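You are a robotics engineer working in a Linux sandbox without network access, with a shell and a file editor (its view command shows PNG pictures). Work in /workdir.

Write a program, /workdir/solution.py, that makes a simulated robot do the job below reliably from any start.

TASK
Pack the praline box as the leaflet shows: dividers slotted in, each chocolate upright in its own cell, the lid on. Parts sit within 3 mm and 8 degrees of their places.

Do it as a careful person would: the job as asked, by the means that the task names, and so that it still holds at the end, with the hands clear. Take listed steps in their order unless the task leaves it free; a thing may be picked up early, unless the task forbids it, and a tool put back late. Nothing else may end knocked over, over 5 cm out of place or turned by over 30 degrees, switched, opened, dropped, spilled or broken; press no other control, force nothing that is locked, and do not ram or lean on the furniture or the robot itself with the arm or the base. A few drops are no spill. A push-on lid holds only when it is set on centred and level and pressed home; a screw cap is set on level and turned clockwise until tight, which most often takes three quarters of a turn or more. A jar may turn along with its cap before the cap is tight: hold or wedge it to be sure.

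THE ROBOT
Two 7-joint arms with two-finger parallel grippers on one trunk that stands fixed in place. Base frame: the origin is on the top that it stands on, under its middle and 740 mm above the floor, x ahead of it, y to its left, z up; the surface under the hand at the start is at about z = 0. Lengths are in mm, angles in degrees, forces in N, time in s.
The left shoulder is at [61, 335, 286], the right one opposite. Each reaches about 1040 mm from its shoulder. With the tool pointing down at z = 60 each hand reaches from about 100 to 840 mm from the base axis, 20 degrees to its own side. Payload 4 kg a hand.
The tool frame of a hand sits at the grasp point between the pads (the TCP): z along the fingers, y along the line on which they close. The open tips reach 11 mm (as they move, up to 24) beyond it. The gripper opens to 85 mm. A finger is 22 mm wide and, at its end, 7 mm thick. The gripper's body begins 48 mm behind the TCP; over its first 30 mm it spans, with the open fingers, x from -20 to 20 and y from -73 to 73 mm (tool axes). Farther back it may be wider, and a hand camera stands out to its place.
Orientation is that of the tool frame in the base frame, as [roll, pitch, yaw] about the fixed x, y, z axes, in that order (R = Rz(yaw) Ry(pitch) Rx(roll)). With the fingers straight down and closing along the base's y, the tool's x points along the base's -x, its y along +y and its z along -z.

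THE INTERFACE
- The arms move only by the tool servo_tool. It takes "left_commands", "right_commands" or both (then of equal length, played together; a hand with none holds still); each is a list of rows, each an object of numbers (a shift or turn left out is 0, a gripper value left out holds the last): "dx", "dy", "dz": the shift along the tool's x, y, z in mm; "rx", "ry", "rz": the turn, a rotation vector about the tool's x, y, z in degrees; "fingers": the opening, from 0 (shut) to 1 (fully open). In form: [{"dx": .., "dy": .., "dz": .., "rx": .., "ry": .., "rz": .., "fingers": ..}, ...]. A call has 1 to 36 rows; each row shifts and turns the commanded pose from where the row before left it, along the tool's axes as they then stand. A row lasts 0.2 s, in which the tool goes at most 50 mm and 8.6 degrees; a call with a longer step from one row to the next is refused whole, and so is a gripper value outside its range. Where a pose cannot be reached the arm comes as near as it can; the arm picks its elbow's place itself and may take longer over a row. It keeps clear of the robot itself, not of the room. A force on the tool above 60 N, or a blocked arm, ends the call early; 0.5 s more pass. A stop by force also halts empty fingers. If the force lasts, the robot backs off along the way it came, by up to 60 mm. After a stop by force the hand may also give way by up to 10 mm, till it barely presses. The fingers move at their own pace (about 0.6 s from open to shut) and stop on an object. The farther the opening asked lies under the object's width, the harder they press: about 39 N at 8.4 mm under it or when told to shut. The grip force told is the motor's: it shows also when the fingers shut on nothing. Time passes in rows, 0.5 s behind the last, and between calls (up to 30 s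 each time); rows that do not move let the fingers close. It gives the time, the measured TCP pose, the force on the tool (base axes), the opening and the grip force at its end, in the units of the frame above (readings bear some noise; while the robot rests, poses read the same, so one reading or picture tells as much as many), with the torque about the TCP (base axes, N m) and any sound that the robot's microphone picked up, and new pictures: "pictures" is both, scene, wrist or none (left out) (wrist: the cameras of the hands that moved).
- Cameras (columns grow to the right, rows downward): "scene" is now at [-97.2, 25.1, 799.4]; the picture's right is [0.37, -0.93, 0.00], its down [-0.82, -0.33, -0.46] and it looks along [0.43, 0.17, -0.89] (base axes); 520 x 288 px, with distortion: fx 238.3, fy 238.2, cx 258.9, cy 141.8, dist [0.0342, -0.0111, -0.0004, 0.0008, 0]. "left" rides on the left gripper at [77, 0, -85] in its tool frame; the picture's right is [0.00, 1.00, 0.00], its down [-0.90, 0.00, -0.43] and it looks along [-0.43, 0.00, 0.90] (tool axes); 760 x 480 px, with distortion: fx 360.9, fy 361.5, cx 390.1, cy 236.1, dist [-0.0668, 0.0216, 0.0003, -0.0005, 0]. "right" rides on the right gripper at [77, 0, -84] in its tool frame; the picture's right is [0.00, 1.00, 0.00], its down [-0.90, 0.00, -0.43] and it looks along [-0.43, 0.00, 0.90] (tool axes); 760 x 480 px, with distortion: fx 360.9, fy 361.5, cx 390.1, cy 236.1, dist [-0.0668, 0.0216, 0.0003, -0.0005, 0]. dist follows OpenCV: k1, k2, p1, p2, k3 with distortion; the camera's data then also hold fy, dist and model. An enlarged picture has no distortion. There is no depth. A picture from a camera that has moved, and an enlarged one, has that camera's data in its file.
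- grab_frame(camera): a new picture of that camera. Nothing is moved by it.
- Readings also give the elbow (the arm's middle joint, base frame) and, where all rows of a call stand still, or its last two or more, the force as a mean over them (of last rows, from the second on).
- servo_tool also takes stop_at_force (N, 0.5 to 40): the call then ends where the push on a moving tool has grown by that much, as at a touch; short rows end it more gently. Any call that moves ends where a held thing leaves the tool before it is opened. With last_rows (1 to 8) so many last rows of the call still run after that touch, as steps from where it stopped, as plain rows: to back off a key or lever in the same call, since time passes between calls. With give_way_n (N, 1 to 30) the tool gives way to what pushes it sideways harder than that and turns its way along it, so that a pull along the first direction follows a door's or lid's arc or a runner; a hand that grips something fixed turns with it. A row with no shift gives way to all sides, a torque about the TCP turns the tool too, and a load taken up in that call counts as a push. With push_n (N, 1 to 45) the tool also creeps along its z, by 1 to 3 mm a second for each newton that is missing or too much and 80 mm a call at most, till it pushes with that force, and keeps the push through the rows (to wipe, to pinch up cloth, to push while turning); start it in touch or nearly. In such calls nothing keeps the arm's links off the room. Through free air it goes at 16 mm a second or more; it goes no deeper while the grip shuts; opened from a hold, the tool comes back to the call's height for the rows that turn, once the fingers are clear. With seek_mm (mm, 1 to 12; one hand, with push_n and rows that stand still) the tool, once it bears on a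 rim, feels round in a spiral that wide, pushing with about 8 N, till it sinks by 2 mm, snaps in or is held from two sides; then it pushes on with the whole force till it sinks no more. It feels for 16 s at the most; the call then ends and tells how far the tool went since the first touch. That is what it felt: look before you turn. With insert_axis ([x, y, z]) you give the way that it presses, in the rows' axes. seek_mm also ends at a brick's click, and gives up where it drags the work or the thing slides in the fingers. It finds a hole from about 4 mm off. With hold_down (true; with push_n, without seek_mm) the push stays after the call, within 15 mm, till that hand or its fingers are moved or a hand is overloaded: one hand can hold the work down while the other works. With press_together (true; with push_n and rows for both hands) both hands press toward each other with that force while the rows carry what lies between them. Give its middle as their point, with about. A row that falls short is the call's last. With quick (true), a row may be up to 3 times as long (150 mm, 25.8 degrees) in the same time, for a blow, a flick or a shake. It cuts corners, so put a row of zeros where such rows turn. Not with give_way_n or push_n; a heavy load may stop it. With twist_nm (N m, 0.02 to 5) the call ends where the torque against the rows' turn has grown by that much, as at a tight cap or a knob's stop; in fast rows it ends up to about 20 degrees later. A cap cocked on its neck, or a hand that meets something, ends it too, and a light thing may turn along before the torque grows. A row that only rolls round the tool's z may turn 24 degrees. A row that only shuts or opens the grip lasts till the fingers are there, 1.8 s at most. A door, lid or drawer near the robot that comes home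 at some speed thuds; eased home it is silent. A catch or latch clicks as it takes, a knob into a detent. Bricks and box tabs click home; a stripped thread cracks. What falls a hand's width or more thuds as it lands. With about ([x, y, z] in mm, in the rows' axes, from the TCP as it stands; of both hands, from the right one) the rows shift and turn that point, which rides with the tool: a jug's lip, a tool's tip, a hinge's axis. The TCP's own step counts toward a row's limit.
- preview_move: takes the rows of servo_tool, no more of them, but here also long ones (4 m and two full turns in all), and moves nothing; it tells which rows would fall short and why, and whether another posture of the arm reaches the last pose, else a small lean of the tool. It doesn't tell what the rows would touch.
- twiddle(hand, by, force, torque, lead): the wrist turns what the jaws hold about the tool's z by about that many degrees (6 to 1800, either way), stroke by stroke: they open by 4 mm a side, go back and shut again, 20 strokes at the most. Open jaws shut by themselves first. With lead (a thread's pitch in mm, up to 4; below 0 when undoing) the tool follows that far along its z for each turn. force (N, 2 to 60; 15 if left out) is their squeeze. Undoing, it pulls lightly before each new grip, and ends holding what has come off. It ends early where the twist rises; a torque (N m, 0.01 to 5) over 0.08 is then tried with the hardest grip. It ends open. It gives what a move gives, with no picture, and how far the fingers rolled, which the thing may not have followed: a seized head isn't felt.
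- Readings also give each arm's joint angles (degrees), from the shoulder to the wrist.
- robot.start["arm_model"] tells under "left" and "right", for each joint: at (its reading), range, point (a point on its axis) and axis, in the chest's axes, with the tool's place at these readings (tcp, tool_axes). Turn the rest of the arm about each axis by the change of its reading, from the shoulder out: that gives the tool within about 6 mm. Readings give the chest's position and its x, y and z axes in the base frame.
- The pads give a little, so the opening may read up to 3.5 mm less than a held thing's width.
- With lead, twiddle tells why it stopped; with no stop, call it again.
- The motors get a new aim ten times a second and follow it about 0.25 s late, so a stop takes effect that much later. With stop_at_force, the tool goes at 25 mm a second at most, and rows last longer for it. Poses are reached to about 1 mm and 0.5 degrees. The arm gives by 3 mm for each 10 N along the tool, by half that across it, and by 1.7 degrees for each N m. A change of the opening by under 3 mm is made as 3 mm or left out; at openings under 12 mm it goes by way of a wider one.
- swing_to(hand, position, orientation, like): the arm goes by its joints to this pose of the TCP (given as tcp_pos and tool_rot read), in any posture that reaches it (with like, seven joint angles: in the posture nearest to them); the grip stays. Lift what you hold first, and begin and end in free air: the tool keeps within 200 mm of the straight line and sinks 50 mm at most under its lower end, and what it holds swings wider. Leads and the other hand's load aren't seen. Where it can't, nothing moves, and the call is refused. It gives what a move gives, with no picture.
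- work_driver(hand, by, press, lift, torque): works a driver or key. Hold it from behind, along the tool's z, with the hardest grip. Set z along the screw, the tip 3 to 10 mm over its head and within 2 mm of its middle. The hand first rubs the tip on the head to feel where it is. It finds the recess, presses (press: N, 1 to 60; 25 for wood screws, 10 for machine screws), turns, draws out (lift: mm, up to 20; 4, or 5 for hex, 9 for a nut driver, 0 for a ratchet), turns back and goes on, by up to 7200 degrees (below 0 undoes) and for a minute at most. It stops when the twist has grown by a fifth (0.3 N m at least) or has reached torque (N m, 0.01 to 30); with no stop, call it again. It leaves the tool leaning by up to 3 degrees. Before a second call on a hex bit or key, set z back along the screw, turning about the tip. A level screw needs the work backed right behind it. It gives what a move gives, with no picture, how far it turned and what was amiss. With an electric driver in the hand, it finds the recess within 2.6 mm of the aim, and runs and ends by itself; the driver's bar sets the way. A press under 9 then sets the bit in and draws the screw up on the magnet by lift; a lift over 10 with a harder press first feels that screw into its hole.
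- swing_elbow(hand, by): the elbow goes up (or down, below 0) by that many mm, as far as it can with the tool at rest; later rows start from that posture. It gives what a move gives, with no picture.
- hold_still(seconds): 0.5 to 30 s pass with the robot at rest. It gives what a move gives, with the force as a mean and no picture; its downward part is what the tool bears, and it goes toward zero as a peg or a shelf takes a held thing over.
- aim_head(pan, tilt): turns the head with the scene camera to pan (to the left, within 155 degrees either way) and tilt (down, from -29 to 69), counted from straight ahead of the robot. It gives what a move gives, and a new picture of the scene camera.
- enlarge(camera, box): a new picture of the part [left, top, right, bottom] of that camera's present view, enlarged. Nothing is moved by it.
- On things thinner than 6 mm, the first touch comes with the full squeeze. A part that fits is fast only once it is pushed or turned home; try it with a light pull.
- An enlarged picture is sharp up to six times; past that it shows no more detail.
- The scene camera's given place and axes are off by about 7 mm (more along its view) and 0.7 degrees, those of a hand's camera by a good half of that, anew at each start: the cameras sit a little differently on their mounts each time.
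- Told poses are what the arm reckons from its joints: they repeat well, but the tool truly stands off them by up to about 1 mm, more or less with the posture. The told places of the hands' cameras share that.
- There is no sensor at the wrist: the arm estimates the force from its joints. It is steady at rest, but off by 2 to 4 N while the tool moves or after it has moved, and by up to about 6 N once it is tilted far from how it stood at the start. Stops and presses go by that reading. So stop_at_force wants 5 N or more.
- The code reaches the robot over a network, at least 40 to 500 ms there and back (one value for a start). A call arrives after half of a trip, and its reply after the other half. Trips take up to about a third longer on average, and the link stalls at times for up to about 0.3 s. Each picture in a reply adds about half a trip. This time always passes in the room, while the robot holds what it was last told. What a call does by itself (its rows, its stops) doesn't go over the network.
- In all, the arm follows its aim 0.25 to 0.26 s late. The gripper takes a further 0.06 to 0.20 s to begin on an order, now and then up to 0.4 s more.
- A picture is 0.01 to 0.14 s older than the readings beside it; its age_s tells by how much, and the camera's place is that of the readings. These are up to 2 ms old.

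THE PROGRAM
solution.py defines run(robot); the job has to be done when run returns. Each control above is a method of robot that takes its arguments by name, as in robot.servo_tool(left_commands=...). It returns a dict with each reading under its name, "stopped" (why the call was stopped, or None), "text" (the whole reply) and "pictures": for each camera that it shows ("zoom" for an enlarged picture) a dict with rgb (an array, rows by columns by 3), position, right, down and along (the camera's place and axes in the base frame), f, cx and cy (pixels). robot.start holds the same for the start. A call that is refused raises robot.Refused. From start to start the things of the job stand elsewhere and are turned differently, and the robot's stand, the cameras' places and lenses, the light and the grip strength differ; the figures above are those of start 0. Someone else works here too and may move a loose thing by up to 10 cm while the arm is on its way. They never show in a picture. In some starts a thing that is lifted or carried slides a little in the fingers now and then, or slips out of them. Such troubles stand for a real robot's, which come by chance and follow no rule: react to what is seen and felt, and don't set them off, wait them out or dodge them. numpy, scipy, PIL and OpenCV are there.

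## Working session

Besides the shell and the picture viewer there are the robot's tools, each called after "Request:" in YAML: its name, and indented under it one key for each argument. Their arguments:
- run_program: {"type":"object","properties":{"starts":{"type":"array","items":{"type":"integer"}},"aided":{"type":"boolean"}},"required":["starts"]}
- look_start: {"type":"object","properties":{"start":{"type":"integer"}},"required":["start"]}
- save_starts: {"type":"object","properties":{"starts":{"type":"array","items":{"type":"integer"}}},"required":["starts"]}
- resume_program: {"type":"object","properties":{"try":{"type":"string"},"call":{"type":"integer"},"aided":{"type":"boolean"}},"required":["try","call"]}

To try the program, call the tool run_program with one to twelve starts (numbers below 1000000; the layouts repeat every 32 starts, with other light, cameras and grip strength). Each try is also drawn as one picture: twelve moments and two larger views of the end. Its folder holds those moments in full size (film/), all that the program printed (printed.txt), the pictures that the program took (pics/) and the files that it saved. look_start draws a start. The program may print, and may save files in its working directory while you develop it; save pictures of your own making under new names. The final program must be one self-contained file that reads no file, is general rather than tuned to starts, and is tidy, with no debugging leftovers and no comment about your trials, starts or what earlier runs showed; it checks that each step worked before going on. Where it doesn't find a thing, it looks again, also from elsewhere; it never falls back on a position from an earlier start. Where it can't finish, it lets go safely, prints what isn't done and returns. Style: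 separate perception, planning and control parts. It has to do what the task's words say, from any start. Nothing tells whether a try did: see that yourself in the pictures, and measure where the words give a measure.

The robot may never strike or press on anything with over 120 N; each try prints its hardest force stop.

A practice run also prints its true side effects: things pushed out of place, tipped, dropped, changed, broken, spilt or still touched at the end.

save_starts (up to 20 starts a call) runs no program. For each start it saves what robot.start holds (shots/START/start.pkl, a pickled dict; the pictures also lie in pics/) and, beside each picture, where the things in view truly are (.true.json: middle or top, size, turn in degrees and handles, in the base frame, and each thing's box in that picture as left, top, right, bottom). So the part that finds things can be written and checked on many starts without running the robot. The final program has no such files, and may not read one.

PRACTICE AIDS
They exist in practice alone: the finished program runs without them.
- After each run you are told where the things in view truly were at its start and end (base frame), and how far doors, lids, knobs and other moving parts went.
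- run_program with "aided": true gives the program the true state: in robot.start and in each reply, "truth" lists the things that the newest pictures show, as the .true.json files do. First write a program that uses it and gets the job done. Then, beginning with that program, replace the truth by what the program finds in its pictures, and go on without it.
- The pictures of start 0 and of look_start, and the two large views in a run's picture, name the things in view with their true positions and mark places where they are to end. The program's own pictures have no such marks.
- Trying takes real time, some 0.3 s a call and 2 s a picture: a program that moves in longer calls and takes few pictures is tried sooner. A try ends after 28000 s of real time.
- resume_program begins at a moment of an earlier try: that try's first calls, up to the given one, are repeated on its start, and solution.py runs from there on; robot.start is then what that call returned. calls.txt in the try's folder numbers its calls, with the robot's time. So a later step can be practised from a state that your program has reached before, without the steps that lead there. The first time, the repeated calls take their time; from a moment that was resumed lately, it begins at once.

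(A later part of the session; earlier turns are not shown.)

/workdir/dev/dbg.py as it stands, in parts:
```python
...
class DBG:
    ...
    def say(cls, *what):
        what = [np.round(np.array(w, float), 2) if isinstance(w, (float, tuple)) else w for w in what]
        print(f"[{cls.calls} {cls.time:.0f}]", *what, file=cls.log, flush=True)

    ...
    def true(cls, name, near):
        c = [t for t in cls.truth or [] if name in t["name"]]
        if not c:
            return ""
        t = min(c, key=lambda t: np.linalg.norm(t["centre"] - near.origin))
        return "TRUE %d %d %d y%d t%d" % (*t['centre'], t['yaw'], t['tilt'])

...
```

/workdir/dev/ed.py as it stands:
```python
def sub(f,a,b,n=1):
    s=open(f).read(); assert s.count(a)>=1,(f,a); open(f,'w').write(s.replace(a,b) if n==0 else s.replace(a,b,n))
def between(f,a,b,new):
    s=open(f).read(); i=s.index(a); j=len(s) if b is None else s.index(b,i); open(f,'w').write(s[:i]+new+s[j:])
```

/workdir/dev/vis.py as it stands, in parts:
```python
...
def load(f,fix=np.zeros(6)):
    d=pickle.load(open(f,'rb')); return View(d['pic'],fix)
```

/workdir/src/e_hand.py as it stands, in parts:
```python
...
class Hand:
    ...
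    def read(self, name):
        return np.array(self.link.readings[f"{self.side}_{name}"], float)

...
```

```bash
cd /workdir && ls runs | tail -10; cat dev/x21.py; cat dev/dbg.py; grep -E 'FALL|SETBACK|SLIP|ODD|strays|plan|touch|press|slid|grip|meeting|taken|SHORT|standing' runs/031*160*/log.txt | cut -c1-260 | head -70
```

```text
030_start188
030_start191
031_start151
031_start155
031_start160
031_start166
031_start169
031_start181
031_start182
031_start188
class Dropper(Packer):
    def get_ready(self):
        super().get_ready()
        if self.rng.random() < 0.5:
            old = self.locate("lid")[0]
            strip = self.locate("short")[0]
            hand, _ = self.take("lid", lid_grips(), turns([self.box.inverse() @ old]))
            lid = hand.part
            way = lid.axes[:, 0] * np.sign(lid.into(strip.origin)[0])
            shift = way * self.rng.choice([14, 18, 21])
            goal = hand.aim.shifted(shift)
            hand.follow([hand.aim.raised(6), goal.raised(6)], step=4)
            hand.feel(goal.raised(-2))
            hand.release(34)
            hand.rise(100)
            DBG.say("FALL lid shifted", shift)
            self.sightings.parts.append(("lid", old, 0.9))

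    def insert_strip(self, hand, kind, slot):
        key = (kind, len(self.seated))
        if key not in self.dropped and len(self.seated) < 3:
            self.dropped.add(key)
            hand.move(hand.aim.raised(14), step=7)
            hand.move(hand.aim.raised(self.rng.choice([8, 20])), step=7)
            way = hand.part.axes[:, 1] * np.sign(hand.part.into(self.locate("lid")[0].origin)[1])
            aside = self.rng.choice([10, 14, 18, 44, 50])
            hand.move(hand.aim.shifted(aside * way + hand.part.axes[:, 0] * self.rng.uniform(-8, 8)))
            roll = self.rng.choice([-25, 25])
            hand.move(hand.carrying(hand.part.nudged([0, 0, 0, roll, 0, 0])))
            DBG.say("FALL", kind, aside, roll, fr(hand.part))
            hand.release(30)
            raise Slipped("test drop")
        self.dropped.add(key)
        super().insert_strip(hand, kind, slot)

    def fill_cell(self, cell):
        pass

    def centre_praline(self, cell):
        pass


def run(robot):
    p = Dropper(robot)
    p.dropped = set()
    p.rng = np.random.default_rng(int(abs(robot.start["left_tcp_pos"][0] * 1000 + robot.start["right_tcp_pos"][1] * 77)))
    print("undone", p.pack())
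    p.park(p.hands[p.working])
import pickle, sys
np.set_printoptions(suppress=True, precision=2, linewidth=220)


class DBG:
    calls = 0
    time = 0
    truth = None
    meta = []
    log = open("log.txt", "w")

    @classmethod
    def begin(cls, start):
        if "arm_model" in start:
            pickle.dump({k: v for k, v in start.items() if k != "pictures"}, open("start.pkl", "wb"))

    @classmethod
    def called(cls, name, reply):
        cls.calls += 1
        cls.time = reply.get("time", cls.time)
        if name == "grab_frame":
            cls.truth = reply.get("truth")

    @classmethod
    def say(cls, *what):
        what = [np.round(np.array(w, float), 2) if isinstance(w, (float, tuple)) else w for w in what]
        print(f"[{cls.calls} {cls.time:.0f}]", *what, file=cls.log, flush=True)

    @classmethod
    def looked(cls, hand, picture):
        cls.meta.append(dict(call=cls.calls, side=hand.side, tag=sys._getframe(2).f_code.co_name,
                             pic={k: v for k, v in picture.items() if k != "rgb"}, tool=(hand.pose.origin, hand.pose.axes),
                             width=hand.width, mount=hand.mount.copy(), gains=hand.gains, truth=cls.truth))
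        pickle.dump(cls.meta, open("meta.pkl", "wb"))

    @classmethod
    def true(cls, name, near):
        c = [t for t in cls.truth or [] if name in t["name"]]
        if not c:
            return ""
        t = min(c, key=lambda t: np.linalg.norm(t["centre"] - near.origin))
        return "TRUE %d %d %d y%d t%d" % (*t['centre'], t['yaw'], t['tilt'])

    @classmethod
    def cell(cls, kind, cell):
        b = [t for t in cls.truth or [] if t["name"] == "praline box"]
        c = [t for t in cls.truth or [] if kind in t["name"]]
        if not b or not c: return ""
        box = Frame.flat(*b[0]["centre"], wrap(b[0]["yaw"] + 90, 180))
        e = [(box.into(t["centre"]) - [*(PITCH * cell), 0], t["tilt"]) for t in c]
        return "TRUE %s t%d" % min(e, key=lambda p: np.linalg.norm(p[0]))

    @classmethod
    def dump(cls):
        odd = False
        for t in cls.truth or []:
            if t["tilt"] > 6 and "leaflet" not in t["name"] or t["centre"][2] < 14 and "board" not in t["name"] and "tray" not in t["name"] and "jig" not in t["name"]:
                cls.say("   ODD", t["name"], t["centre"], t["yaw"], t["tilt"]); odd = odd or t["tilt"] > 20
        return odd


def fr(frame):
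    return "(%.1f %.1f %.1f | %.1f %.1f %.1f)" % (*frame.origin, *Rotation.from_matrix(frame.axes).as_euler('xyz', degrees=True))


[38 84] plan lid left 0.02 [ 0.    0.   22.46] 176.83 5.0 -3.08
[46 103]   grip 15.8 23.4 (-1.1 -2.3 45.2 | -180.0 -4.9 90.0) [1.3 1.6 0.2]
[50 110] FALL lid shifted [-13.98   0.74   0.  ]
[50 110] plan long left 0.17 [ 0.    0.   10.71] 86.72 -10.0 90.0
[54 121]   standing 3 (284.5 537.0 13.0 | 0.0 0.0 86.9)
[57 127]   grip 2.3 18.2 (4.6 -0.3 33.7 | 180.0 10.1 -0.1) [2.1 1.5 0.8]
[61 133] FALL long 14 25 (232.5 535.7 47.3 | 25.1 0.0 86.9)
[62 134] SETBACK long divider test drop
[67 142]    ODD long divider strip [241.0, 537.0, 21.0] -93.0 90
[67 142]    ODD short divider strip [252.0, 539.0, 22.0] -93.0 9
[86 180] strays [237.43 535.94  25.  ] (235.9 537.4 12.7 | 49.5 -0.1 87.0) (186.0 540.8 14.0 | 0.0 -0.3 -93.0) TRUE 241 537 21 y-93 t90
[86 180] plan stray left 1.27 [0.  0.  8.8] 0.0
[89 199] SHORT left [11.8   4.67] None [-16.8  49.8   9.6  95.9  13.2  75.5 -69.1] [-21.87  54.04   0.    92.59  19.    80.56 -76.5 ]
[91 202] SHORT left [16.7   4.71] None [-15.2  41.6  10.2  87.7  15.   95.9 -65.8] [-22.65  36.23   0.    90.78  18.02  94.52 -69.48]
[93 206] SHORT left [19.15  0.32] stopped in row 4 (left hand): the force on the tool passed its limit at 62 N (the readings are from after the stop); the commanded pose is now the measured one [-20.   52.    2.9  92.6  17.6  82.1 -74.2] [-21.87  54.04   0.   
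[93 206] SETBACK long divider the hand could not get there
[98 215]    ODD long divider strip [241.0, 537.0, 21.0] -93.0 90
[98 215]    ODD short divider strip [252.0, 539.0, 22.0] -93.0 10
[117 254] strays [237.43 535.94  25.  ] (236.0 536.3 12.3 | 49.0 -0.4 87.0) (186.0 540.7 14.1 | 0.0 -0.2 -93.0) TRUE 241 537 21 y-93 t90
[117 254] plan stray left 1.21 [0.  0.  8.8] 0.0
[119 268] SHORT left [18.26  0.33] stopped in row 18 (left hand): the force on the tool passed its limit at 120 N (the readings are from after the stop); the commanded pose is now the measured one [-28.8  52.8 -11.4  92.4  25.   85.   97.1] [-21.78  53.61   0.
[122 273] SHORT left [17.94  0.29] stopped in row 4 (left hand): the force on the tool passed its limit at 64 N (the readings are from after the stop); the commanded pose is now the measured one [-23.   51.7  -1.5  92.9  19.6  82.3 103.2] [-21.78  53.61   0.  
[122 273] SETBACK long divider the hand could not get there
[127 283]    ODD long divider strip [241.0, 537.0, 21.0] -93.0 90
[127 283]    ODD short divider strip [252.0, 539.0, 22.0] -93.0 10
[148 325] strays [237.43 535.94  25.  ] (233.5 536.9 17.1 | -66.9 0.1 -93.0) (186.1 541.0 13.8 | 0.0 -0.3 -93.0) TRUE 241 537 21 y-93 t90
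[148 325] plan handover left 0.67 [42.    1.91  9.  ] 0.05 [0.  0.  8.8] 0.0 (330.0 -110.0 170.0 | 45.0 0.0 0.0)
[173 394]   touch (-1.5 -0.8 -12.0 | 0.5 -0.1 0.1) [ 0.1 -0.7  0.7]
[173 394] SETBACK long divider the fingers met something
[177 399]    ODD long divider strip [241.0, 537.0, 21.0] -93.0 90
[177 399]    ODD short divider strip [252.0, 539.0, 22.0] -93.0 10
[199 443] strays [237.43 535.94  25.  ] (236.1 537.4 12.6 | 49.3 -0.3 87.0) (186.2 541.0 13.9 | -0.0 0.3 87.0) TRUE 241 537 21 y-93 t90
[199 443] plan handover left 0.66 [0.  3.4 9. ] 0.59 [40.    0.    9.76] -5.0 (330.0 -110.0 170.0 | 45.0 0.0 0.0)
[206 469]   touch (-6.0 -0.4 -24.0 | 0.1 -0.0 0.2) [ 3.2 -0.7  1.3]
[206 469] SETBACK long divider the fingers met something
[210 477]    ODD long divider strip [241.0, 537.0, 21.0] -93.0 90
[210 477]    ODD short divider strip [252.0, 539.0, 22.0] -93.0 10
[238 528] strays [237.43 535.94  25.  ] (235.8 537.3 12.9 | -50.4 -0.1 -93.1) (186.1 541.0 13.7 | 0.0 -0.2 -93.0) TRUE 241 537 21 y-93 t90
[238 528] plan handover left 0.53 [0.  3.4 9. ] 0.59 [40.    0.    9.76] -5.0 (330.0 110.0 170.0 | 45.0 0.0 0.0)
[244 557]   touch (5.8 0.2 -23.1 | 0.1 -0.0 0.2) [1.1 0.6 0.3]
[244 557] SETBACK long divider the fingers met something
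[248 566]    ODD long divider strip [241.0, 537.0, 21.0] -93.0 90
[248 566]    ODD short divider strip [252.0, 539.0, 22.0] -93.0 10
[269 608] strays [237.43 535.94  25.  ] (232.9 537.2 18.8 | 73.5 -0.1 86.9) (186.0 541.1 13.5 | 0.0 -0.0 -93.0) TRUE 241 537 21 y-93 t90
[269 608] plan handover left 0.92 [0.   1.91 9.  ] 0.49 [40.    0.    9.76] 5.0 (400.0 -110.0 170.0 | 45.0 0.0 0.0)
[276 633]   touch (-2.5 -0.0 -8.8 | 0.1 0.1 0.1) [0.4 1.2 1. ]
[276 633] SETBACK long divider the fingers met something
[280 639]    ODD long divider strip [241.0, 537.0, 21.0] -93.0 90
[280 639]    ODD short divider strip [252.0, 539.0, 22.0] -93.0 10
[299 677] strays [237.43 535.94  25.  ] (236.2 536.3 12.2 | -47.8 0.2 -93.0) (186.1 541.0 13.8 | 0.0 -0.1 -93.0) TRUE 241 537 21 y-93 t90
[299 677] plan stray left 2.16 [0.  0.  8.8] 0.0
[301 692] SHORT left [16.04  0.51] stopped in row 18 (left hand): the force on the tool passed its limit at 175 N (the readings are from after the stop); the commanded pose is now the measured one [-32.4  52.8 -16.9  93.5  27.7  85.2  93.9] [-22.11  52.61   0.
[305 699] SHORT left [9.84 3.71] None [-23.5  49.2  -1.   96.3  18.9  76.5 104. ] [-22.11  52.61   0.    94.16  18.79  78.79 103.52]
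[305 699] SETBACK long divider the hand could not get there
[308 702] SHORT left [9.16 3.51] None [-22.7  48.6  -0.8  93.5  18.9  83.2 104.7] [-22.77  45.07   0.    95.88  18.    80.59 105.96]
[310 709]    ODD long divider strip [241.0, 537.0, 21.0] -93.0 90
[310 709]    ODD short divider strip [252.0, 539.0, 22.0] -93.0 10
```

```bash
cd /workdir && grep -B7 -A3 'passed its limit' runs/031_start166/log.txt | cut -c1-330; echo; cat runs/0[23]*/log.txt | grep -E 'SHORT' | grep -v ' None ' | sed -E 's/.*(stopped in row [0-9]+ \([a-z]+ hand\): [^(]*).*/\1/' | sed -E 's/row [0-9]+/row N/; s/[0-9]+ N/X N/' | sort | uniq -c; grep -l 'passed its limit' runs/*/log.txt
```

```text
      5 stopped in row N (left hand): the arm was blocked 
      4 stopped in row N (left hand): the force on the tool passed its limit at X N 
      1 stopped in row N (left hand): the held thing left the tool; the commanded pose is now the measured one [  7.1  14.7  24.1 124.4 -56.3  67.4  50.1] [-12.61  14.46   0.   123.81 -53.4   61.64  45.92]
runs/031_start160/log.txt
```

```bash
cd /workdir && python3 - <<'E'
import glob, json, numpy as np
for f in sorted(glob.glob('shots/*/pics/000_scene.true.json'))[:32]:
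    t = json.load(open(f))
    t = t if isinstance(t, list) else t.get('things', t)
    if f.endswith('shots/0/pics/000_scene.true.json'): print(t[0])
    s = [x for x in t if 'strip' in x['name']]
    b = [x for x in t if 'board' in x['name']]
    l = [x for x in t if 'lid' in x['name']]
    if len(s) < 4 or not b: continue
    key = 'centre' if 'centre' in s[0] else 'middle'
    yaw = np.radians(s[0].get('yaw', 0))
    ax = np.array([[np.cos(yaw), np.sin(yaw)], [-np.sin(yaw), np.cos(yaw)]])
    o = np.array(b[0][key][:2])
    print(f.split('/')[1], [(x['name'][0], *np.round(ax @ (np.array(x[key][:2]) - o), 0)) for x in s + l], b[0].get('size'), np.round(b[0]['yaw']), np.round(s[0]['yaw']))
E
```

```text
{'name': 'long divider strip', 'centre': [218.0, 540.0, 22.0], 'size': [150.0, 3.0, 18.0], 'yaw': -93.0, 'tilt': 0, 'foot_top_z': [13.0, 31.0], 'box': [172, 125, 185, 133]}
27 [('l', np.float64(1.0), np.float64(-133.0)), ('l', np.float64(-0.0), np.float64(-100.0)), ('s', np.float64(0.0), np.float64(-66.0)), ('s', np.float64(-0.0), np.float64(-34.0)), ('r', np.float64(-1.0), np.float64(69.0))] [270.0, 300.0, 20.0] -79.0 -79.0
3 [('l', np.float64(0.0), np.float64(-133.0)), ('l', np.float64(0.0), np.float64(-99.0)), ('s', np.float64(-0.0), np.float64(-67.0)), ('s', np.float64(0.0), np.float64(-34.0)), ('r', np.float64(-1.0), np.float64(70.0))] [270.0, 300.0, 20.0] -109.0 -109.0
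```

```bash
cd /workdir && cat runs/031_start166/printed.txt | tail -20; grep -E 'FALL|SETBACK|SLIP|ODD|strays|plan|touch|press|slid|grip|meeting|taken|SHORT|standing' runs/031_start166/log.txt | cut -c1-240 | tail -50; grep -n -i -E 'stop|block' runs/031_start166/calls.txt | cut -c1-200 | tail
```

```text
long divider: test drop
long divider: it lies where the fingers cannot take it
long divider: it lies where the fingers cannot take it
long divider: it lies where the fingers cannot take it
long divider: it lay hemmed in and had to be slid clear
long divider: it slipped out of the fingers
long divider: the fingers closed on nothing
long divider: it lies where the fingers cannot take it
undone ['4 of the dividers', 'the pralines', 'the lid']
[32 56] plan lid right 0.02 [ 0.    0.   22.46] -3.68 5.0 -4.19
[43 71]   grip 16.1 38.9 (-1.2 -2.0 44.7 | 179.9 -5.0 90.0) [-0.6 -0.4  3.5]
[47 77] FALL lid shifted [-20.95   1.44  -0.  ]
[47 77] plan long right 0.01 [0.   0.   9.76] 86.46 5.0 -90.0
[60 105]   standing 3 (159.4 104.4 13.0 | 0.0 0.0 86.2) (192.3 102.4 13.0 | 0.0 0.0 86.1) (225.3 99.9 13.0 | 0.0 0.0 86.1)
[64 111]   grip 2.3 33.0 (-0.8 -0.5 33.4 | -179.9 -5.0 -0.1) [ 0.9 -1.4  1.1]
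[69 117] FALL long 14 25 (141.2 112.6 35.2 | 25.2 -0.3 86.1)
[70 118] SETBACK long divider test drop
[75 124]    ODD long divider strip [151.0, 112.0, 21.0] -94.0 90
[103 167] strays [145.75 112.6   25.  ] (159.2 110.7 20.5 | 90.0 -0.0 -93.8) TRUE 161 105 22 y-94 t3
[103 167] SETBACK long divider it lies where the fingers cannot take it
[109 182]    ODD long divider strip [151.0, 112.0, 21.0] -94.0 90
[137 226] strays [145.75 112.6   25.  ] (141.2 112.0 20.5 | -90.0 -0.1 -93.8) TRUE 151 112 21 y-94 t90
[137 226] SETBACK long divider it lies where the fingers cannot take it
[142 240]    ODD long divider strip [151.0, 112.0, 21.0] -94.0 90
[170 283] strays [145.75 112.6   25.  ] (159.2 110.8 20.4 | -90.0 0.1 86.2) (141.8 111.4 20.6 | 45.0 0.6 86.1) TRUE 161 105 22 y-94 t3 TRUE 151 112 21 y-94 t90
[170 283] SETBACK long divider it lies where the fingers cannot take it
[175 297]    ODD long divider strip [151.0, 112.0, 21.0] -94.0 90
[204 342] strays [145.75 112.6   25.  ] (159.2 110.9 20.7 | 90.0 -0.1 -93.8) (141.8 111.4 20.7 | 47.4 0.4 86.2) TRUE 161 105 22 y-94 t3 TRUE 151 112 21 y-94 t90
[204 342] plan slide right 0.89 (142.3 112.0 45.7 | 180.0 0.0 -3.8) [-25.94   1.74   0.  ]
[208 360]   touch [1.02 0.68 0.17] [0.5 0.3 1. ]
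[210 362]   press [1.02 0.78 0.17] [-0.1  0.   2.8]
[211 364]   slid [-23.68   3.78   0.07] [ 2.5 -0.8  2.7]
[212 365] SETBACK long divider it lay hemmed in and had to be slid clear
[217 373]    ODD long divider strip [127.0, 115.0, 21.0] -94.0 90
[235 408] SHORT right [10.08  3.51] None [ -63.3  -36.9 -138.6   93.8  -26.7   59.9   -3.8] [ 94.17  31.75   0.    93.93  -0.46  54.88 -33.9 ]
[245 420] strays [117.37 114.5   25.  ] (117.1 115.2 20.7 | 90.0 0.2 86.4) TRUE 127 115 21 y-94 t90
[245 420] plan handover right 0.97 [-42.   0.   9.] 0.05 [0.  0.  8.8] 0.0 (400.0 -110.0 170.0 | -45.0 0.0 0.0)
[248 435] SHORT right [84.87 24.9 ] None [-175.4  -26.1  -88.9   94.9  -28.6   84.1   53.5] [-66.98   6.6    0.    92.81   0.    80.59   6.98]
[273 490]   touch (-0.2 -3.5 -4.1 | 0.2 -0.0 -0.0) [-1.2 -0.5  2.6]
[276 493]   edge grip 12.4 3.8 (-42.3 -2.5 1.8 | -90.0 -86.4 -179.8) [-1.5  1.5  7.3]
[277 495] SLIP [123.05 156.74  45.7 ] 15.6 0.1 None 5
[277 495] SETBACK long divider it slipped out of the fingers
[282 500]    ODD long divider strip [117.0, 116.0, 21.0] -91.0 90
[303 540] strays [117.37 114.5   25.  ] (107.4 115.1 21.5 | 90.0 0.0 89.5) TRUE 117 116 21 y-91 t90
[303 540] plan handover right 0.42 [42.  0.  9.] 0.05 [0.  0.  8.8] 0.0 (400.0 -110.0 170.0 | -45.0 0.0 0.0)
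[312 571]   touch (-0.3 -0.2 -2.9 | -0.1 0.1 -0.0) [-0.5 -0.1  0.8]
[314 573] SETBACK long divider the fingers closed on nothing
[320 579]    ODD long divider strip [97.0, 113.0, 1.0] -93.0 90
[342 621] strays [117.37 114.5   25.  ] (87.5 113.2 -0.1 | 70.5 0.0 87.3) TRUE 97 113 1 y-93 t90
[342 621] SETBACK long divider it lies where the fingers cannot take it
[346 631]    ODD long divider strip [97.0, 113.0, 1.0] -93.0 90
```

```bash
cd /workdir && sed -n '228,276p' runs/031_start166/calls.txt | cut -c1-150; grep -E '^\[(2[3-7][0-9]) ' runs/031_start166/log.txt | cut -c1-220 | head -30; ls runs/031_start166
```

```text
228 393.2 s servo_tool
229 393.3 s grab_frame
230 395.2 s swing_elbow
231 401.7 s servo_tool
232 401.8 s grab_frame
233 403.1 s swing_elbow
234 406.9 s servo_tool
235 408.1 s servo_tool
236 409.3 s servo_tool
237 411.0 s swing_elbow
238 414.1 s servo_tool
239 414.2 s grab_frame
240 415.5 s swing_elbow
241 417.3 s servo_tool
242 417.4 s grab_frame
243 418.4 s swing_elbow
244 420.2 s servo_tool
245 420.3 s grab_frame
246 426.7 s swing_elbow
247 433.5 s servo_tool
248 434.7 s servo_tool
249 435.6 s servo_tool
250 441.2 s swing_to
251 442.0 s servo_tool
252 449.9 s servo_tool
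253 450.0 s grab_frame
254 452.4 s swing_elbow
255 454.6 s servo_tool
256 454.7 s grab_frame
257 456.8 s servo_tool
258 456.9 s grab_frame
259 458.4 s servo_tool
260 458.5 s grab_frame
261 459.9 s servo_tool
262 460.1 s grab_frame
263 461.4 s swing_elbow
264 463.7 s servo_tool
265 463.8 s grab_frame
266 466.0 s swing_elbow
267 473.9 s servo_tool
268 477.1 s servo_tool
269 484.3 s servo_tool
270 485.6 s servo_tool
271 486.8 s servo_tool
272 488.0 s servo_tool
273 490.3 s servo_tool
274 491.1 s servo_tool
275 492.3 s servo_tool
276 493.4 s servo_tool
[234 407] lag right [9.98 3.41] ['right hand out of reach, approached as far as the arm can']
[235 408] SHORT right [10.08  3.51] None [ -63.3  -36.9 -138.6   93.8  -26.7   59.9   -3.8] [ 94.17  31.75   0.    93.93  -0.46  54.88 -33.9 ]
[245 420]    bar 11450 4489 (126.1 114.7 20.7 | 95.2 0.2 86.4) 24811 0.87 1
[245 420]    bar 3649 3043 (126.1 114.7 20.7 | 95.2 0.2 86.4) 24797 0.87 1
[245 420]    bar 605 494 (126.1 114.7 20.7 | 95.2 0.2 86.4) 24795 0.87 1
[245 420] strays [117.37 114.5   25.  ] (117.1 115.2 20.7 | 90.0 0.2 86.4) TRUE 127 115 21 y-94 t90
[245 420] plan handover right 0.97 [-42.   0.   9.] 0.05 [0.  0.  8.8] 0.0 (400.0 -110.0 170.0 | -45.0 0.0 0.0)
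[247 434] lag right [84.32 24.7 ] ['right hand out of reach, approached as far as the arm can']
[248 435] SHORT right [84.87 24.9 ] None [-175.4  -26.1  -88.9   94.9  -28.6   84.1   53.5] [-66.98   6.6    0.    92.81   0.    80.59   6.98]
[265 464] calib left 6 [ 1.91 -4.78  5.38  0.09  0.12  0.06] (324.8 -216.0 0.0 | 0.0 0.0 -0.0) 0.99
[269 484] lag right [3.81 0.57] []
[271 487] lag right [2.8 0.2] []
[273 490]   touch (-0.2 -3.5 -4.1 | 0.2 -0.0 -0.0) [-1.2 -0.5  2.6]
[274 491] lag right [2.65 0.1 ] []
[276 493]   edge grip 12.4 3.8 (-42.3 -2.5 1.8 | -90.0 -86.4 -179.8) [-1.5  1.5  7.3]
[277 495] SLIP [123.05 156.74  45.7 ] 15.6 0.1 None 5
[277 495] SETBACK long divider it slipped out of the fingers
calls.txt
film
film.png
log.txt
meta.pkl
pics
printed.txt
solution.py
start.pkl
```

```bash
cd /workdir && for d in runs/030_* runs/031_*; do echo $d $(grep -c swing_elbow $d/calls.txt) $(grep -c swing_to $d/calls.txt) $(grep -c SHORT $d/log.txt) $(tail -1 $d/calls.txt); done; grep -h 'was blocked' runs/*/log.txt | cut -c1-250; grep -l 'was blocked' runs/*/log.txt; sed -n '200,228p' runs/031_start166/calls.txt
```

```text
runs/030_start163 18 2 0 512 918.0 s servo_tool
runs/030_start170 15 2 1 449 792.3 s servo_tool
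runs/030_start180 16 2 0 483 818.2 s servo_tool
runs/030_start181 80 3 2 622 1237.7 s servo_tool
runs/030_start182 21 2 0 560 925.5 s servo_tool
runs/030_start183 18 2 0 555 854.6 s servo_tool
runs/030_start184 15 2 0 379 619.6 s servo_tool
runs/030_start185 43 2 0 422 775.3 s servo_tool
runs/030_start186 22 2 0 405 636.2 s servo_tool
runs/030_start187 16 2 0 442 672.1 s servo_tool
runs/030_start188 17 2 0 418 652.6 s servo_tool
runs/030_start191 50 3 1 593 1044.8 s servo_tool
runs/031_start151 20 5 4 323 689.5 s servo_tool
runs/031_start155 34 8 11 565 1174.9 s servo_tool
runs/031_start160 20 5 8 311 712.3 s servo_tool
runs/031_start166 73 3 2 348 639.6 s servo_tool
runs/031_start169 30 2 0 243 502.8 s servo_tool
runs/031_start181 56 3 3 546 1147.0 s servo_tool
runs/031_start182 85 2 2 827 1555.1 s servo_tool
runs/031_start188 37 6 8 562 1119.6 s servo_tool
[66 116] SHORT right [50.    1.59] stopped in row 13 (right hand): the arm was blocked (arm near the robot's body); the commanded pose is now the measured one [77.8 61.2  0.2 42.  -0.1 77.2  1.4] [80.87 68.73  0.   26.47  0.   84.79 -3.31]
[110 192] SHORT right [84.3  19.19] stopped in row 5 (left hand): the arm was blocked (arm near the other arm); the commanded pose is now the measured one [ 74.5  44.4 -13.4  66.4  22.5  59.4  -2.4] [73.95 35.6   0.   67.07 -0.   63.33  0.  ]
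[102 179] SHORT right [83.11 17.35] stopped in row 6 (left hand): the arm was blocked (arm near the other arm); the commanded pose is now the measured one [ 70.   44.8 -21.4  66.1  25.7  61.   -4.9] [73.84 35.69  0.   66.9   0.   63.4  -0.  ]
[60 108] SHORT right [95.62 21.3 ] stopped in row 6 (left hand): the arm was blocked (arm near the other arm); the commanded pose is now the measured one [79.1 52.9 -3.6 48.3  7.  63.  13.1] [75.45 46.03  0.   47.42  0.   72.55  0.  ]
[424 904] SHORT right [105.72  30.  ] stopped in row 6 (left hand): the arm was blocked (arm near the other arm); the commanded pose is now the measured one [ 73.3  53.3 -18.3  52.   20.6  55.2  14.8] [75.08 40.7   0.   61.7   0.   55.6  -0.  ]
[62 108] SHORT right [129.99  27.05] stopped in row 6 (left hand): the arm was blocked (arm near the other arm); the commanded pose is now the measured one [ 76.4  55.7 -11.9  43.2  14.5  70.1  12.7] [ 62.44  44.31   0.    54.77 -19.77  70.    63.08]
runs/016_start10/log.txt
runs/028_start151/log.txt
runs/029_start151/log.txt
runs/031_start151/log.txt
runs/031_start155/log.txt
runs/031_start188/log.txt
200 338.4 s servo_tool
201 338.5 s grab_frame
202 340.1 s swing_elbow
203 341.9 s servo_tool
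204 342.0 s grab_frame
205 349.6 s swing_elbow
206 355.6 s servo_tool
207 356.8 s servo_tool
208 359.9 s servo_tool
209 360.7 s servo_tool
210 361.9 s servo_tool
211 363.9 s servo_tool
212 365.4 s servo_tool
213 366.4 s servo_tool
214 367.5 s servo_tool
215 369.3 s swing_elbow
216 372.7 s servo_tool
217 372.8 s grab_frame
218 374.4 s swing_elbow
219 379.6 s servo_tool
220 379.8 s grab_frame
221 382.8 s swing_elbow
222 384.8 s servo_tool
223 384.9 s grab_frame
224 386.2 s swing_elbow
225 390.1 s servo_tool
226 390.2 s grab_frame
227 391.4 s swing_elbow
228 393.2 s servo_tool
```

```bash
cd /workdir && python3 - <<'E'
exec(open('dev/ed.py').read())
sub('dev/dbg.py', '''        if name == "grab_frame":''', '''        if "limit" in str(reply.get("stopped")) or (name.startswith("swing") and reply.get("stopped")):
            cls.say("FORCE", name, reply["stopped"][:120])
        if name == "grab_frame":''')
E
cat > solution.py <<'E'
def run(robot):
    print(robot.start.get("right_joint angles"), robot.start.get("right_elbow"), robot.start.get("right_tcp_pos"))
    r = robot.swing_elbow(hand="right", by=400)
    print(r["text"][:900])
E
```

```text
(no output)
```

Request:
resume_program:
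  try: "031_start166"
  call: 204

```text
start 166: the program ran to its end; ended at 343 s after 1 calls; force stops 0; side effects: none; picture: runs/032_start166/film.png
truly, at the start (base frame, mm): long divider strip middle [128.0, 108.0, 22.0], turned -94.0 degrees; long divider strip middle [161.0, 105.0, 22.0], turned -94.0 degrees; short divider strip middle [193.0, 103.0, 22.0], turned -94.0 degrees; short divider strip middle [226.0, 101.0, 22.0], turned -94.0 degrees; ribboned lid middle [329.0, 93.0, 38.0], turned -94.0 degrees; cherry bonbon middle [316.0, -477.0, 16.0], turned -114.0 degrees; white truffle middle [283.0, -550.0, 16.0], turned -34.0 degrees; hazelnut praline middle [356.0, -583.0, 16.0], turned 6.0 degrees; foil bonbon middle [323.0, -656.0, 16.0], turned 46.0 degrees; hazelnut praline middle [389.0, -510.0, 16.0], turned 86.0 degrees; cherry bonbon middle [252.0, -448.0, 16.0], turned -154.0 degrees; praline tray middle [301.0, -558.0, 6.0], turned -114.0 degrees; praline box middle [325.0, -215.0, 34.0], turned -90.0 degrees; praline leaflet middle [615.0, -209.0, 133.0], turned -91.0 degrees; packing jig middle [325.0, -215.0, 13.0], turned -90.0 degrees; divider board middle [260.0, 98.0, 10.0], turned -94.0 degrees
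truly, at the end (base frame, mm): long divider strip middle [151.0, 112.0, 21.0], turned -94.0 degrees; long divider strip middle [161.0, 105.0, 22.0], turned -94.0 degrees; short divider strip middle [193.0, 103.0, 22.0], turned -94.0 degrees; short divider strip middle [226.0, 101.0, 22.0], turned -94.0 degrees; ribboned lid middle [306.0, 95.0, 38.0], turned -94.0 degrees; pistachio praline middle [250.0, -623.0, 16.0], turned -74.0 degrees; white truffle middle [283.0, -550.0, 16.0], turned -34.0 degrees; hazelnut praline middle [356.0, -583.0, 16.0], turned 6.0 degrees; foil bonbon middle [323.0, -656.0, 16.0], turned 46.0 degrees; divider board middle [260.0, 98.0, 10.0], turned -94.0 degrees; praline box middle [325.0, -215.0, 34.0], turned -90.0 degrees; packing jig middle [325.0, -215.0, 13.0], turned -90.0 degrees; praline leaflet middle [615.0, -209.0, 133.0], turned -91.0 degrees
[-120.7, -38.5, -157.4, 99.0, -33.0, 72.8, 159.8] [179.9, -94.1, 614.0] [227.1, 17.1, 124.3]
time: 343.3
left_tcp_pos: [200.2, 659.8, 342.5]
left_tool_rot: [180.0, -0.2, 60.1]
left_ft_force: [-0.7, -0.2, 1.3]
left_ft_torque: [0.18, -0.22, 0.08]
left_grip_width: 0.0
left_grasp_force: 30.9
left_joint angles: [-64.2, 6.3, 3.4, 93.2, -0.4, 80.3, 7.5]
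left_elbow: [75.1, 373.8, 704.0]
right_tcp_pos: [227.1, 17.3, 124.1]
right_tool_rot: [179.7, -28.8, -179.6]
right_ft_force: [-0.6, -1.2, 1.1]
right_ft_torque: [0.23, -0.16, -0.04]
right_grip_width: 85.1
right_grasp_force: 0.0
right_joint angles: [-127.3, -37.2, -167.7, 99.3, -27.9, 69.6, 154.8]
right_elbow: [201.1, -116.0, 620.0]
right hand out of reach, approached as far as the arm can: row 1
chest position: [-0.1, -0.1, 285.9]
chest axes: [[1.0, 0.0, 0.0], [0.0, 1.0, 0.0], [0.0, 0.0, 1.0]]
head pan, tilt: [-38.0, 64.5]
```

Request:
resume_program:
  try: "031_start166"
  call: 245

```text
start 166: the program ran to its end; ended at 422 s after 1 calls; force stops 0; side effects: none; picture: runs/033_start166/film.png
truly, at the start (base frame, mm): long divider strip middle [128.0, 108.0, 22.0], turned -94.0 degrees; long divider strip middle [161.0, 105.0, 22.0], turned -94.0 degrees; short divider strip middle [193.0, 103.0, 22.0], turned -94.0 degrees; short divider strip middle [226.0, 101.0, 22.0], turned -94.0 degrees; ribboned lid middle [329.0, 93.0, 38.0], turned -94.0 degrees; cherry bonbon middle [316.0, -477.0, 16.0], turned -114.0 degrees; white truffle middle [283.0, -550.0, 16.0], turned -34.0 degrees; hazelnut praline middle [356.0, -583.0, 16.0], turned 6.0 degrees; foil bonbon middle [323.0, -656.0, 16.0], turned 46.0 degrees; hazelnut praline middle [389.0, -510.0, 16.0], turned 86.0 degrees; cherry bonbon middle [252.0, -448.0, 16.0], turned -154.0 degrees; praline tray middle [301.0, -558.0, 6.0], turned -114.0 degrees; praline box middle [325.0, -215.0, 34.0], turned -90.0 degrees; praline leaflet middle [615.0, -209.0, 133.0], turned -91.0 degrees; packing jig middle [325.0, -215.0, 13.0], turned -90.0 degrees; divider board middle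 [260.0, 98.0, 10.0], turned -94.0 degrees
truly, at the end (base frame, mm): long divider strip middle [127.0, 115.0, 21.0], turned -94.0 degrees; long divider strip middle [160.0, 105.0, 22.0], turned -94.0 degrees; short divider strip middle [193.0, 103.0, 22.0], turned -94.0 degrees; short divider strip middle [226.0, 101.0, 22.0], turned -94.0 degrees; ribboned lid middle [306.0, 95.0, 38.0], turned -94.0 degrees; pistachio praline middle [250.0, -623.0, 16.0], turned -74.0 degrees; hazelnut praline middle [356.0, -583.0, 16.0], turned 6.0 degrees; foil bonbon middle [323.0, -656.0, 16.0], turned 46.0 degrees; divider board middle [260.0, 98.0, 10.0], turned -94.0 degrees; praline box middle [325.0, -215.0, 34.0], turned -90.0 degrees; packing jig middle [325.0, -215.0, 13.0], turned -90.0 degrees; fountain parts board middle [120.0, 940.0, 10.0], turned -90.0 degrees
[-116.2, -37.3, -155.5, 102.4, -34.9, 71.0, 158.9] [157.9, -91.1, 619.0] [198.9, 19.3, 122.7]
time: 421.5
left_tcp_pos: [200.2, 659.8, 342.5]
left_tool_rot: [180.0, -0.2, 60.2]
left_ft_force: [-0.8, -0.3, 1.3]
left_ft_torque: [0.2, -0.21, 0.07]
left_grip_width: 0.0
left_grasp_force: 30.9
left_joint angles: [-64.2, 6.3, 3.4, 93.2, -0.4, 80.3, 7.5]
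left_elbow: [76.0, 374.1, 704.0]
right_tcp_pos: [198.6, 19.6, 122.5]
right_tool_rot: [-179.7, -28.7, 180.0]
right_ft_force: [0.4, -2.4, 0.9]
right_ft_torque: [0.52, -0.03, -0.01]
right_grip_width: 85.1
right_grasp_force: 0.0
right_joint angles: [-123.5, -36.0, -166.7, 102.5, -29.5, 67.5, 153.4]
right_elbow: [181.9, -113.0, 626.0]
right hand out of reach, approached as far as the arm can: row 1
chest position: [-0.1, -0.1, 285.9]
chest axes: [[1.0, 0.0, 0.0], [0.0, 1.0, 0.0], [0.0, 0.0, 1.0]]
head pan, tilt: [-38.0, 64.5]
```

Request:
resume_program:
  try: "031_start166"
  call: 253

```text
start 166: the program ran to its end; ended at 451 s after 1 calls; force stops 0; side effects: none; picture: runs/034_start166/film.png
truly, at the start (base frame, mm): long divider strip middle [128.0, 108.0, 22.0], turned -94.0 degrees; long divider strip middle [161.0, 105.0, 22.0], turned -94.0 degrees; short divider strip middle [193.0, 103.0, 22.0], turned -94.0 degrees; short divider strip middle [226.0, 101.0, 22.0], turned -94.0 degrees; ribboned lid middle [329.0, 93.0, 38.0], turned -94.0 degrees; cherry bonbon middle [316.0, -477.0, 16.0], turned -114.0 degrees; white truffle middle [283.0, -550.0, 16.0], turned -34.0 degrees; hazelnut praline middle [356.0, -583.0, 16.0], turned 6.0 degrees; foil bonbon middle [323.0, -656.0, 16.0], turned 46.0 degrees; hazelnut praline middle [389.0, -510.0, 16.0], turned 86.0 degrees; cherry bonbon middle [252.0, -448.0, 16.0], turned -154.0 degrees; praline tray middle [301.0, -558.0, 6.0], turned -114.0 degrees; praline box middle [325.0, -215.0, 34.0], turned -90.0 degrees; praline leaflet middle [615.0, -209.0, 133.0], turned -91.0 degrees; packing jig middle [325.0, -215.0, 13.0], turned -90.0 degrees; divider board middle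 [260.0, 98.0, 10.0], turned -94.0 degrees
truly, at the end (base frame, mm): long divider strip middle [127.0, 115.0, 21.0], turned -94.0 degrees; long divider strip middle [160.0, 105.0, 22.0], turned -94.0 degrees; short divider strip middle [193.0, 103.0, 22.0], turned -94.0 degrees; short divider strip middle [226.0, 101.0, 22.0], turned -94.0 degrees; ribboned lid middle [306.0, 95.0, 38.0], turned -94.0 degrees; cherry bonbon middle [316.0, -477.0, 16.0], turned -114.0 degrees; pistachio praline middle [250.0, -623.0, 16.0], turned -74.0 degrees; white truffle middle [283.0, -550.0, 16.0], turned -34.0 degrees; hazelnut praline middle [356.0, -583.0, 16.0], turned 6.0 degrees; foil bonbon middle [323.0, -656.0, 16.0], turned 46.0 degrees; hazelnut praline middle [389.0, -510.0, 16.0], turned 86.0 degrees; white truffle middle [219.0, -521.0, 16.0], turned 126.0 degrees; pistachio praline middle [186.0, -594.0, 16.0], turned 166.0 degrees; cherry bonbon middle [252.0, -448.0, 16.0], turned -154.0 degrees; praline box middle [325.0, -215.0, 34.0], turned -90.0 degrees; packing jig middle [325.0, -215.0, 13.0], turned -90.0 degrees
[-65.2, 6.5, 1.8, 92.8, 0.2, 80.7, 7.3] [74.9, -376.1, 704.0] [199.9, -659.5, 343.4]
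time: 451.0
left_tcp_pos: [367.8, -198.3, 123.5]
left_tool_rot: [180.0, -13.8, -159.4]
left_ft_force: [-0.9, 0.4, 1.0]
left_ft_torque: [-0.09, -0.32, 0.14]
left_grip_width: 85.1
left_grasp_force: 0.1
left_joint angles: [35.1, 61.1, -48.0, 57.4, 27.8, 75.5, 87.6]
left_elbow: [364.1, 124.8, 493.0]
right_tcp_pos: [200.0, -659.5, 343.5]
right_tool_rot: [179.6, 0.1, -59.7]
right_ft_force: [1.3, -0.2, 0.7]
right_ft_torque: [0.01, 0.05, 0.02]
right_grip_width: 85.1
right_grasp_force: 0.0
right_joint angles: [-65.2, 6.5, 1.8, 92.8, 0.2, 80.7, 7.3]
right_elbow: [74.9, -376.1, 704.0]
right hand out of reach, approached as far as the arm can: row 1
chest position: [-0.1, -0.1, 285.9]
chest axes: [[1.0, 0.0, 0.0], [0.0, 1.0, 0.0], [0.0, 0.0, 1.0]]
head pan, tilt: [-38.0, 64.5]
```

Request:
resume_program:
  try: "031_start166"
  call: 300

```text
start 166: the program ran to its end; ended at 537 s after 1 calls; force stops 0; side effects: none; picture: runs/035_start166/film.png
truly, at the start (base frame, mm): long divider strip middle [128.0, 108.0, 22.0], turned -94.0 degrees; long divider strip middle [161.0, 105.0, 22.0], turned -94.0 degrees; short divider strip middle [193.0, 103.0, 22.0], turned -94.0 degrees; short divider strip middle [226.0, 101.0, 22.0], turned -94.0 degrees; ribboned lid middle [329.0, 93.0, 38.0], turned -94.0 degrees; cherry bonbon middle [316.0, -477.0, 16.0], turned -114.0 degrees; white truffle middle [283.0, -550.0, 16.0], turned -34.0 degrees; hazelnut praline middle [356.0, -583.0, 16.0], turned 6.0 degrees; foil bonbon middle [323.0, -656.0, 16.0], turned 46.0 degrees; hazelnut praline middle [389.0, -510.0, 16.0], turned 86.0 degrees; cherry bonbon middle [252.0, -448.0, 16.0], turned -154.0 degrees; praline tray middle [301.0, -558.0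, 6.0], turned -114.0 degrees; praline box middle [325.0, -215.0, 34.0], turned -90.0 degrees; praline leaflet middle [615.0, -209.0, 133.0], turned -91.0 degrees; packing jig middle [325.0, -215.0, 13.0], turned -90.0 degrees; divider board middle [260.0, 98.0, 10.0], turned -94.0 degrees
truly, at the end (base frame, mm): long divider strip middle [119.0, 115.0, 21.0], turned -92.0 degrees; long divider strip middle [161.0, 105.0, 22.0], turned -94.0 degrees; short divider strip middle [193.0, 103.0, 22.0], turned -94.0 degrees; short divider strip middle [226.0, 101.0, 22.0], turned -94.0 degrees; ribboned lid middle [306.0, 95.0, 38.0], turned -94.0 degrees; cherry bonbon middle [316.0, -477.0, 16.0], turned -114.0 degrees; cherry bonbon middle [252.0, -448.0, 16.0], turned -154.0 degrees; divider board middle [260.0, 98.0, 10.0], turned -94.0 degrees; praline box middle [325.0, -215.0, 34.0], turned -90.0 degrees; packing jig middle [325.0, -215.0, 13.0], turned -90.0 degrees
[54.7, 17.7, -16.6, 126.9, -15.0, 34.2, 91.9] [137.9, -230.1, 687.0] [110.2, -7.8, 133.9]
time: 537.0
left_tcp_pos: [200.9, 659.9, 343.0]
left_tool_rot: [-179.9, 0.2, 59.9]
left_ft_force: [0.0, -0.8, 0.5]
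left_ft_torque: [0.15, -0.06, 0.01]
left_grip_width: 85.1
left_grasp_force: 0.1
left_joint angles: [-26.4, 7.7, 47.3, 93.8, -5.6, 81.2, 14.4]
left_elbow: [111.0, 364.0, 701.8]
right_tcp_pos: [110.2, -7.8, 134.0]
right_tool_rot: [179.6, -13.6, 150.1]
right_ft_force: [-0.2, 0.3, 2.5]
right_ft_torque: [0.06, -0.01, 0.03]
right_grip_width: 85.1
right_grasp_force: 0.0
right_joint angles: [54.7, 17.7, -16.6, 126.9, -15.0, 34.2, 91.9]
right_elbow: [137.9, -230.1, 687.0]
right hand out of reach, approached as far as the arm can: row 1
chest position: [-0.1, -0.1, 285.9]
chest axes: [[1.0, 0.0, 0.0], [0.0, 1.0, 0.0], [0.0, 0.0, 1.0]]
head pan, tilt: [-38.0, 64.5]
```

```bash
cd /workdir && for d in runs/030_* runs/031_*; do echo $d $(grep -c ' lag ' $d/log.txt) $(grep ' lag ' $d/log.txt | sed -E 's/^\[([0-9]+) .*lag [a-z]+ \[ *([0-9.]+) +([0-9.]+) *\] \[(.?).*/\1:\2\4/' | head -24 | tr '\n' ' '); done | cut -c1-260
```

```text
runs/030_start163 41 12:1.96] 18:2.14] 20:3.26] 68:1.57] 113:1.66] 151:1.9] 154:1.7] 157:1.64] 199:1.69] 202:3.09] 205:2.57] 209:2.16] 214:2.85] 216:1.62] 278:1.63] 281:4.24] 283:3.89] 286:2.5] 289:2.63] 293:2.69] 298:2.44] 300:1.91] 303:2.] 311:1.77]
runs/030_start170 18 7:1.95] 19:1.94] 23:2.38] 31:2.47] 34:2.78] 37:1.75] 42:1.84] 51:2.39] 54:1.55] 58:2.01] 82:28.67' 242:2.67] 269:1.96] 297:1.71] 299:1.51] 313:1.6] 319:1.62] 322:1.59]
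runs/030_start180 46 12:1.91] 18:1.59] 71:2.] 74:1.69] 89:2.46] 93:1.55] 126:1.81] 175:1.89] 181:2.46] 184:2.17] 188:1.6] 193:1.57] 195:1.85] 198:1.57] 203:1.72] 207:1.6] 230:2.67] 235:3.] 237:2.82] 240:2.24] 266:1.63] 302:1.93] 306:2.38] 346:4.77]
runs/030_start181 39 2:8.85' 63:1.7] 71:2.13] 74:1.62] 133:88.96' 152:2.17] 154:3.47] 156:3.] 158:3.31] 161:3.01] 176:1.7] 191:2.22] 202:1.9] 229:3.98] 231:3.2] 235:2.98] 237:2.23] 240:2.16] 245:2.9] 250:1.79] 253:2.06] 264:1.76] 267:1.52] 287:1.99]
runs/030_start182 23 7:2.63] 19:3.13] 28:2.02] 102:1.73] 230:1.67] 233:1.53] 288:2.16] 295:2.29] 308:1.73] 323:1.71] 341:2.68] 347:1.81] 350:1.62] 372:3.32] 374:2.97] 377:2.3] 380:2.37] 383:2.16] 386:2.18] 390:1.69] 393:1.91] 398:1.79] 559:2.16]
runs/030_start183 34 13:1.91] 19:1.73] 28:2.42] 31:2.2] 34:3.04] 37:1.65] 40:1.52] 89:1.58] 152:1.64] 181:1.96] 195:2.09] 212:1.98] 215:1.54] 220:1.9] 223:2.24] 242:1.63] 361:3.38] 363:2.72] 367:2.68] 370:1.98] 375:2.57] 377:2.11] 400:2.73] 402:2.63]
runs/030_start184 23 7:2.39] 22:2.42] 28:2.37] 47:1.8] 50:1.76] 54:1.72] 71:2.19] 78:1.61] 164:1.54] 198:2.67] 221:1.59] 223:1.52] 308:4.31] 310:2.84] 314:2.5] 317:2.51] 322:2.72] 324:1.95] 327:2.18] 330:2.06] 335:1.69] 338:1.52] 378:1.52]
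runs/030_start185 17 7:2.63] 22:1.58] 45:1.63] 91:1.71] 97:1.92] 155:1.53] 159:2.74] 162:1.66] 166:1.78] 182:2.2] 188:1.74] 194:1.76] 221:1.59] 289:1.51] 400:1.6] 403:1.78] 421:1.62]
runs/030_start186 17 7:1.58] 16:2.37] 20:1.54] 32:1.57] 50:1.82] 70:1.59] 116:1.53] 127:1.69] 159:1.6] 309:2.8] 311:2.29] 314:1.51] 317:1.54] 321:1.63] 328:1.89] 380:2.29] 404:1.8]
runs/030_start187 17 15:2.43] 22:2.42] 28:2.63] 33:2.07] 42:1.54] 46:1.83] 53:1.99] 147:1.81] 150:1.85] 158:1.72] 163:1.82] 181:1.86] 238:1.6] 248:1.72] 250:1.72] 405:1.58] 424:1.59]
runs/030_start188 28 7:2.36] 16:2.13] 23:2.51] 29:2.09] 32:3.6] 35:4.12] 38:2.86] 41:3.11] 44:1.85] 48:1.64] 52:1.62] 55:1.55] 58:1.57] 62:1.86] 64:1.5] 87:1.73] 120:1.56] 155:1.78] 158:3.58] 175:1.59] 193:1.9] 199:1.85] 225:1.61] 233:1.53]
runs/030_start191 41 7:2.26] 65:1.5] 71:2.32] 74:2.45] 76:1.53] 100:1.72] 120:2.09] 123:1.61] 127:1.55] 132:2.35] 134:1.53] 140:1.55] 152:103.36' 161:2.13] 166:1.95] 168:1.58] 171:2.36] 174:1.84] 185:1.53] 217:1.64] 237:1.85] 270:1.77] 272:1.8] 423:2.42]
runs/031_start151 39 7:2.84] 25:1.56] 35:1.53] 45:2.19] 51:1.72] 55:5.06' 61:2.19] 70:1.58] 72:1.52] 101:1.83] 106:4.45] 108:4.44] 110:4.28] 113:1.88] 123:1.64] 127:3.56] 129:1.66] 145:3.48] 147:2.96] 149:2.96] 153:1.61] 159:1.63] 172:1.63] 179:5.66]
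runs/031_start155 52 7:2.6] 16:2.29] 23:2.25] 27:1.9] 55:3.07' 59:9.57' 61:133.08' 63:60.23' 72:2.15] 79:1.59] 161:3.08] 173:1.74] 194:155.38' 218:1.59] 228:1.57] 232:164.6' 250:2.66] 275:1.56] 301:1.56] 303:2.86] 306:4.8] 309:4.01] 313:3.14] 315:3.19]
runs/031_start160 25 7:1.98] 22:1.91] 88:13.15] 90:16.87] 96:1.61] 125:1.65] 130:1.8] 133:1.63] 152:1.82] 154:1.98] 159:1.62] 178:2.25] 181:1.88] 188:1.6] 214:1.56] 217:1.54] 222:1.84] 225:1.64] 228:2.02] 234:2.36] 236:2.08] 249:2.03] 256:1.75] 304:10.63]
runs/031_start166 28 13:1.89] 37:2.14] 40:2.04] 58:1.74] 61:1.54] 65:1.64] 83:2.31] 107:1.56] 117:1.74] 150:2.25] 183:2.56] 190:1.87] 209:1.5] 234:9.98' 247:84.32' 269:3.81] 271:2.8] 274:2.65] 289:1.66] 299:1.55] 304:2.14] 309:2.01] 316:2.67] 318:2.36]
runs/031_start169 11 7:2.4] 42:1.51] 45:1.52] 66:1.85] 94:1.62] 141:1.57] 144:1.6] 171:1.84] 174:1.52] 177:1.6] 242:2.49]
runs/031_start181 40 2:8.35' 8:2.09] 46:3.31' 61:1.97] 83:94.86' 88:3.75] 104:2.83] 106:2.92] 108:3.23] 110:3.48] 114:2.56] 146:1.51] 203:1.61] 218:1.5] 230:1.62] 234:2.02] 236:2.91] 258:1.52] 291:1.67] 293:1.64] 297:1.99] 299:2.36] 301:2.31] 320:1.51]
runs/031_start182 85 7:2.63] 27:2.96] 30:2.] 33:1.95] 36:1.61] 49:1.88] 52:1.82] 56:2.] 58:1.82] 60:1.7] 62:1.61] 69:1.59] 103:2.12] 105:2.92] 107:2.66] 111:2.51] 113:2.62] 116:1.61] 121:1.68] 126:1.57] 129:1.99] 132:1.54] 135:1.88] 143:3.51]
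runs/031_start188 79 13:2.] 16:2.54] 30:1.73] 33:1.58] 36:1.59] 57:5.02' 63:2.91] 72:3.72] 74:2.52] 98:1.69] 100:1.68] 105:2.07] 108:1.85] 113:1.5] 138:1.76] 143:2.71] 145:3.15] 147:2.8] 151:2.09] 153:2.65] 156:2.66] 159:2.4] 164:2.72] 166:2.]
```

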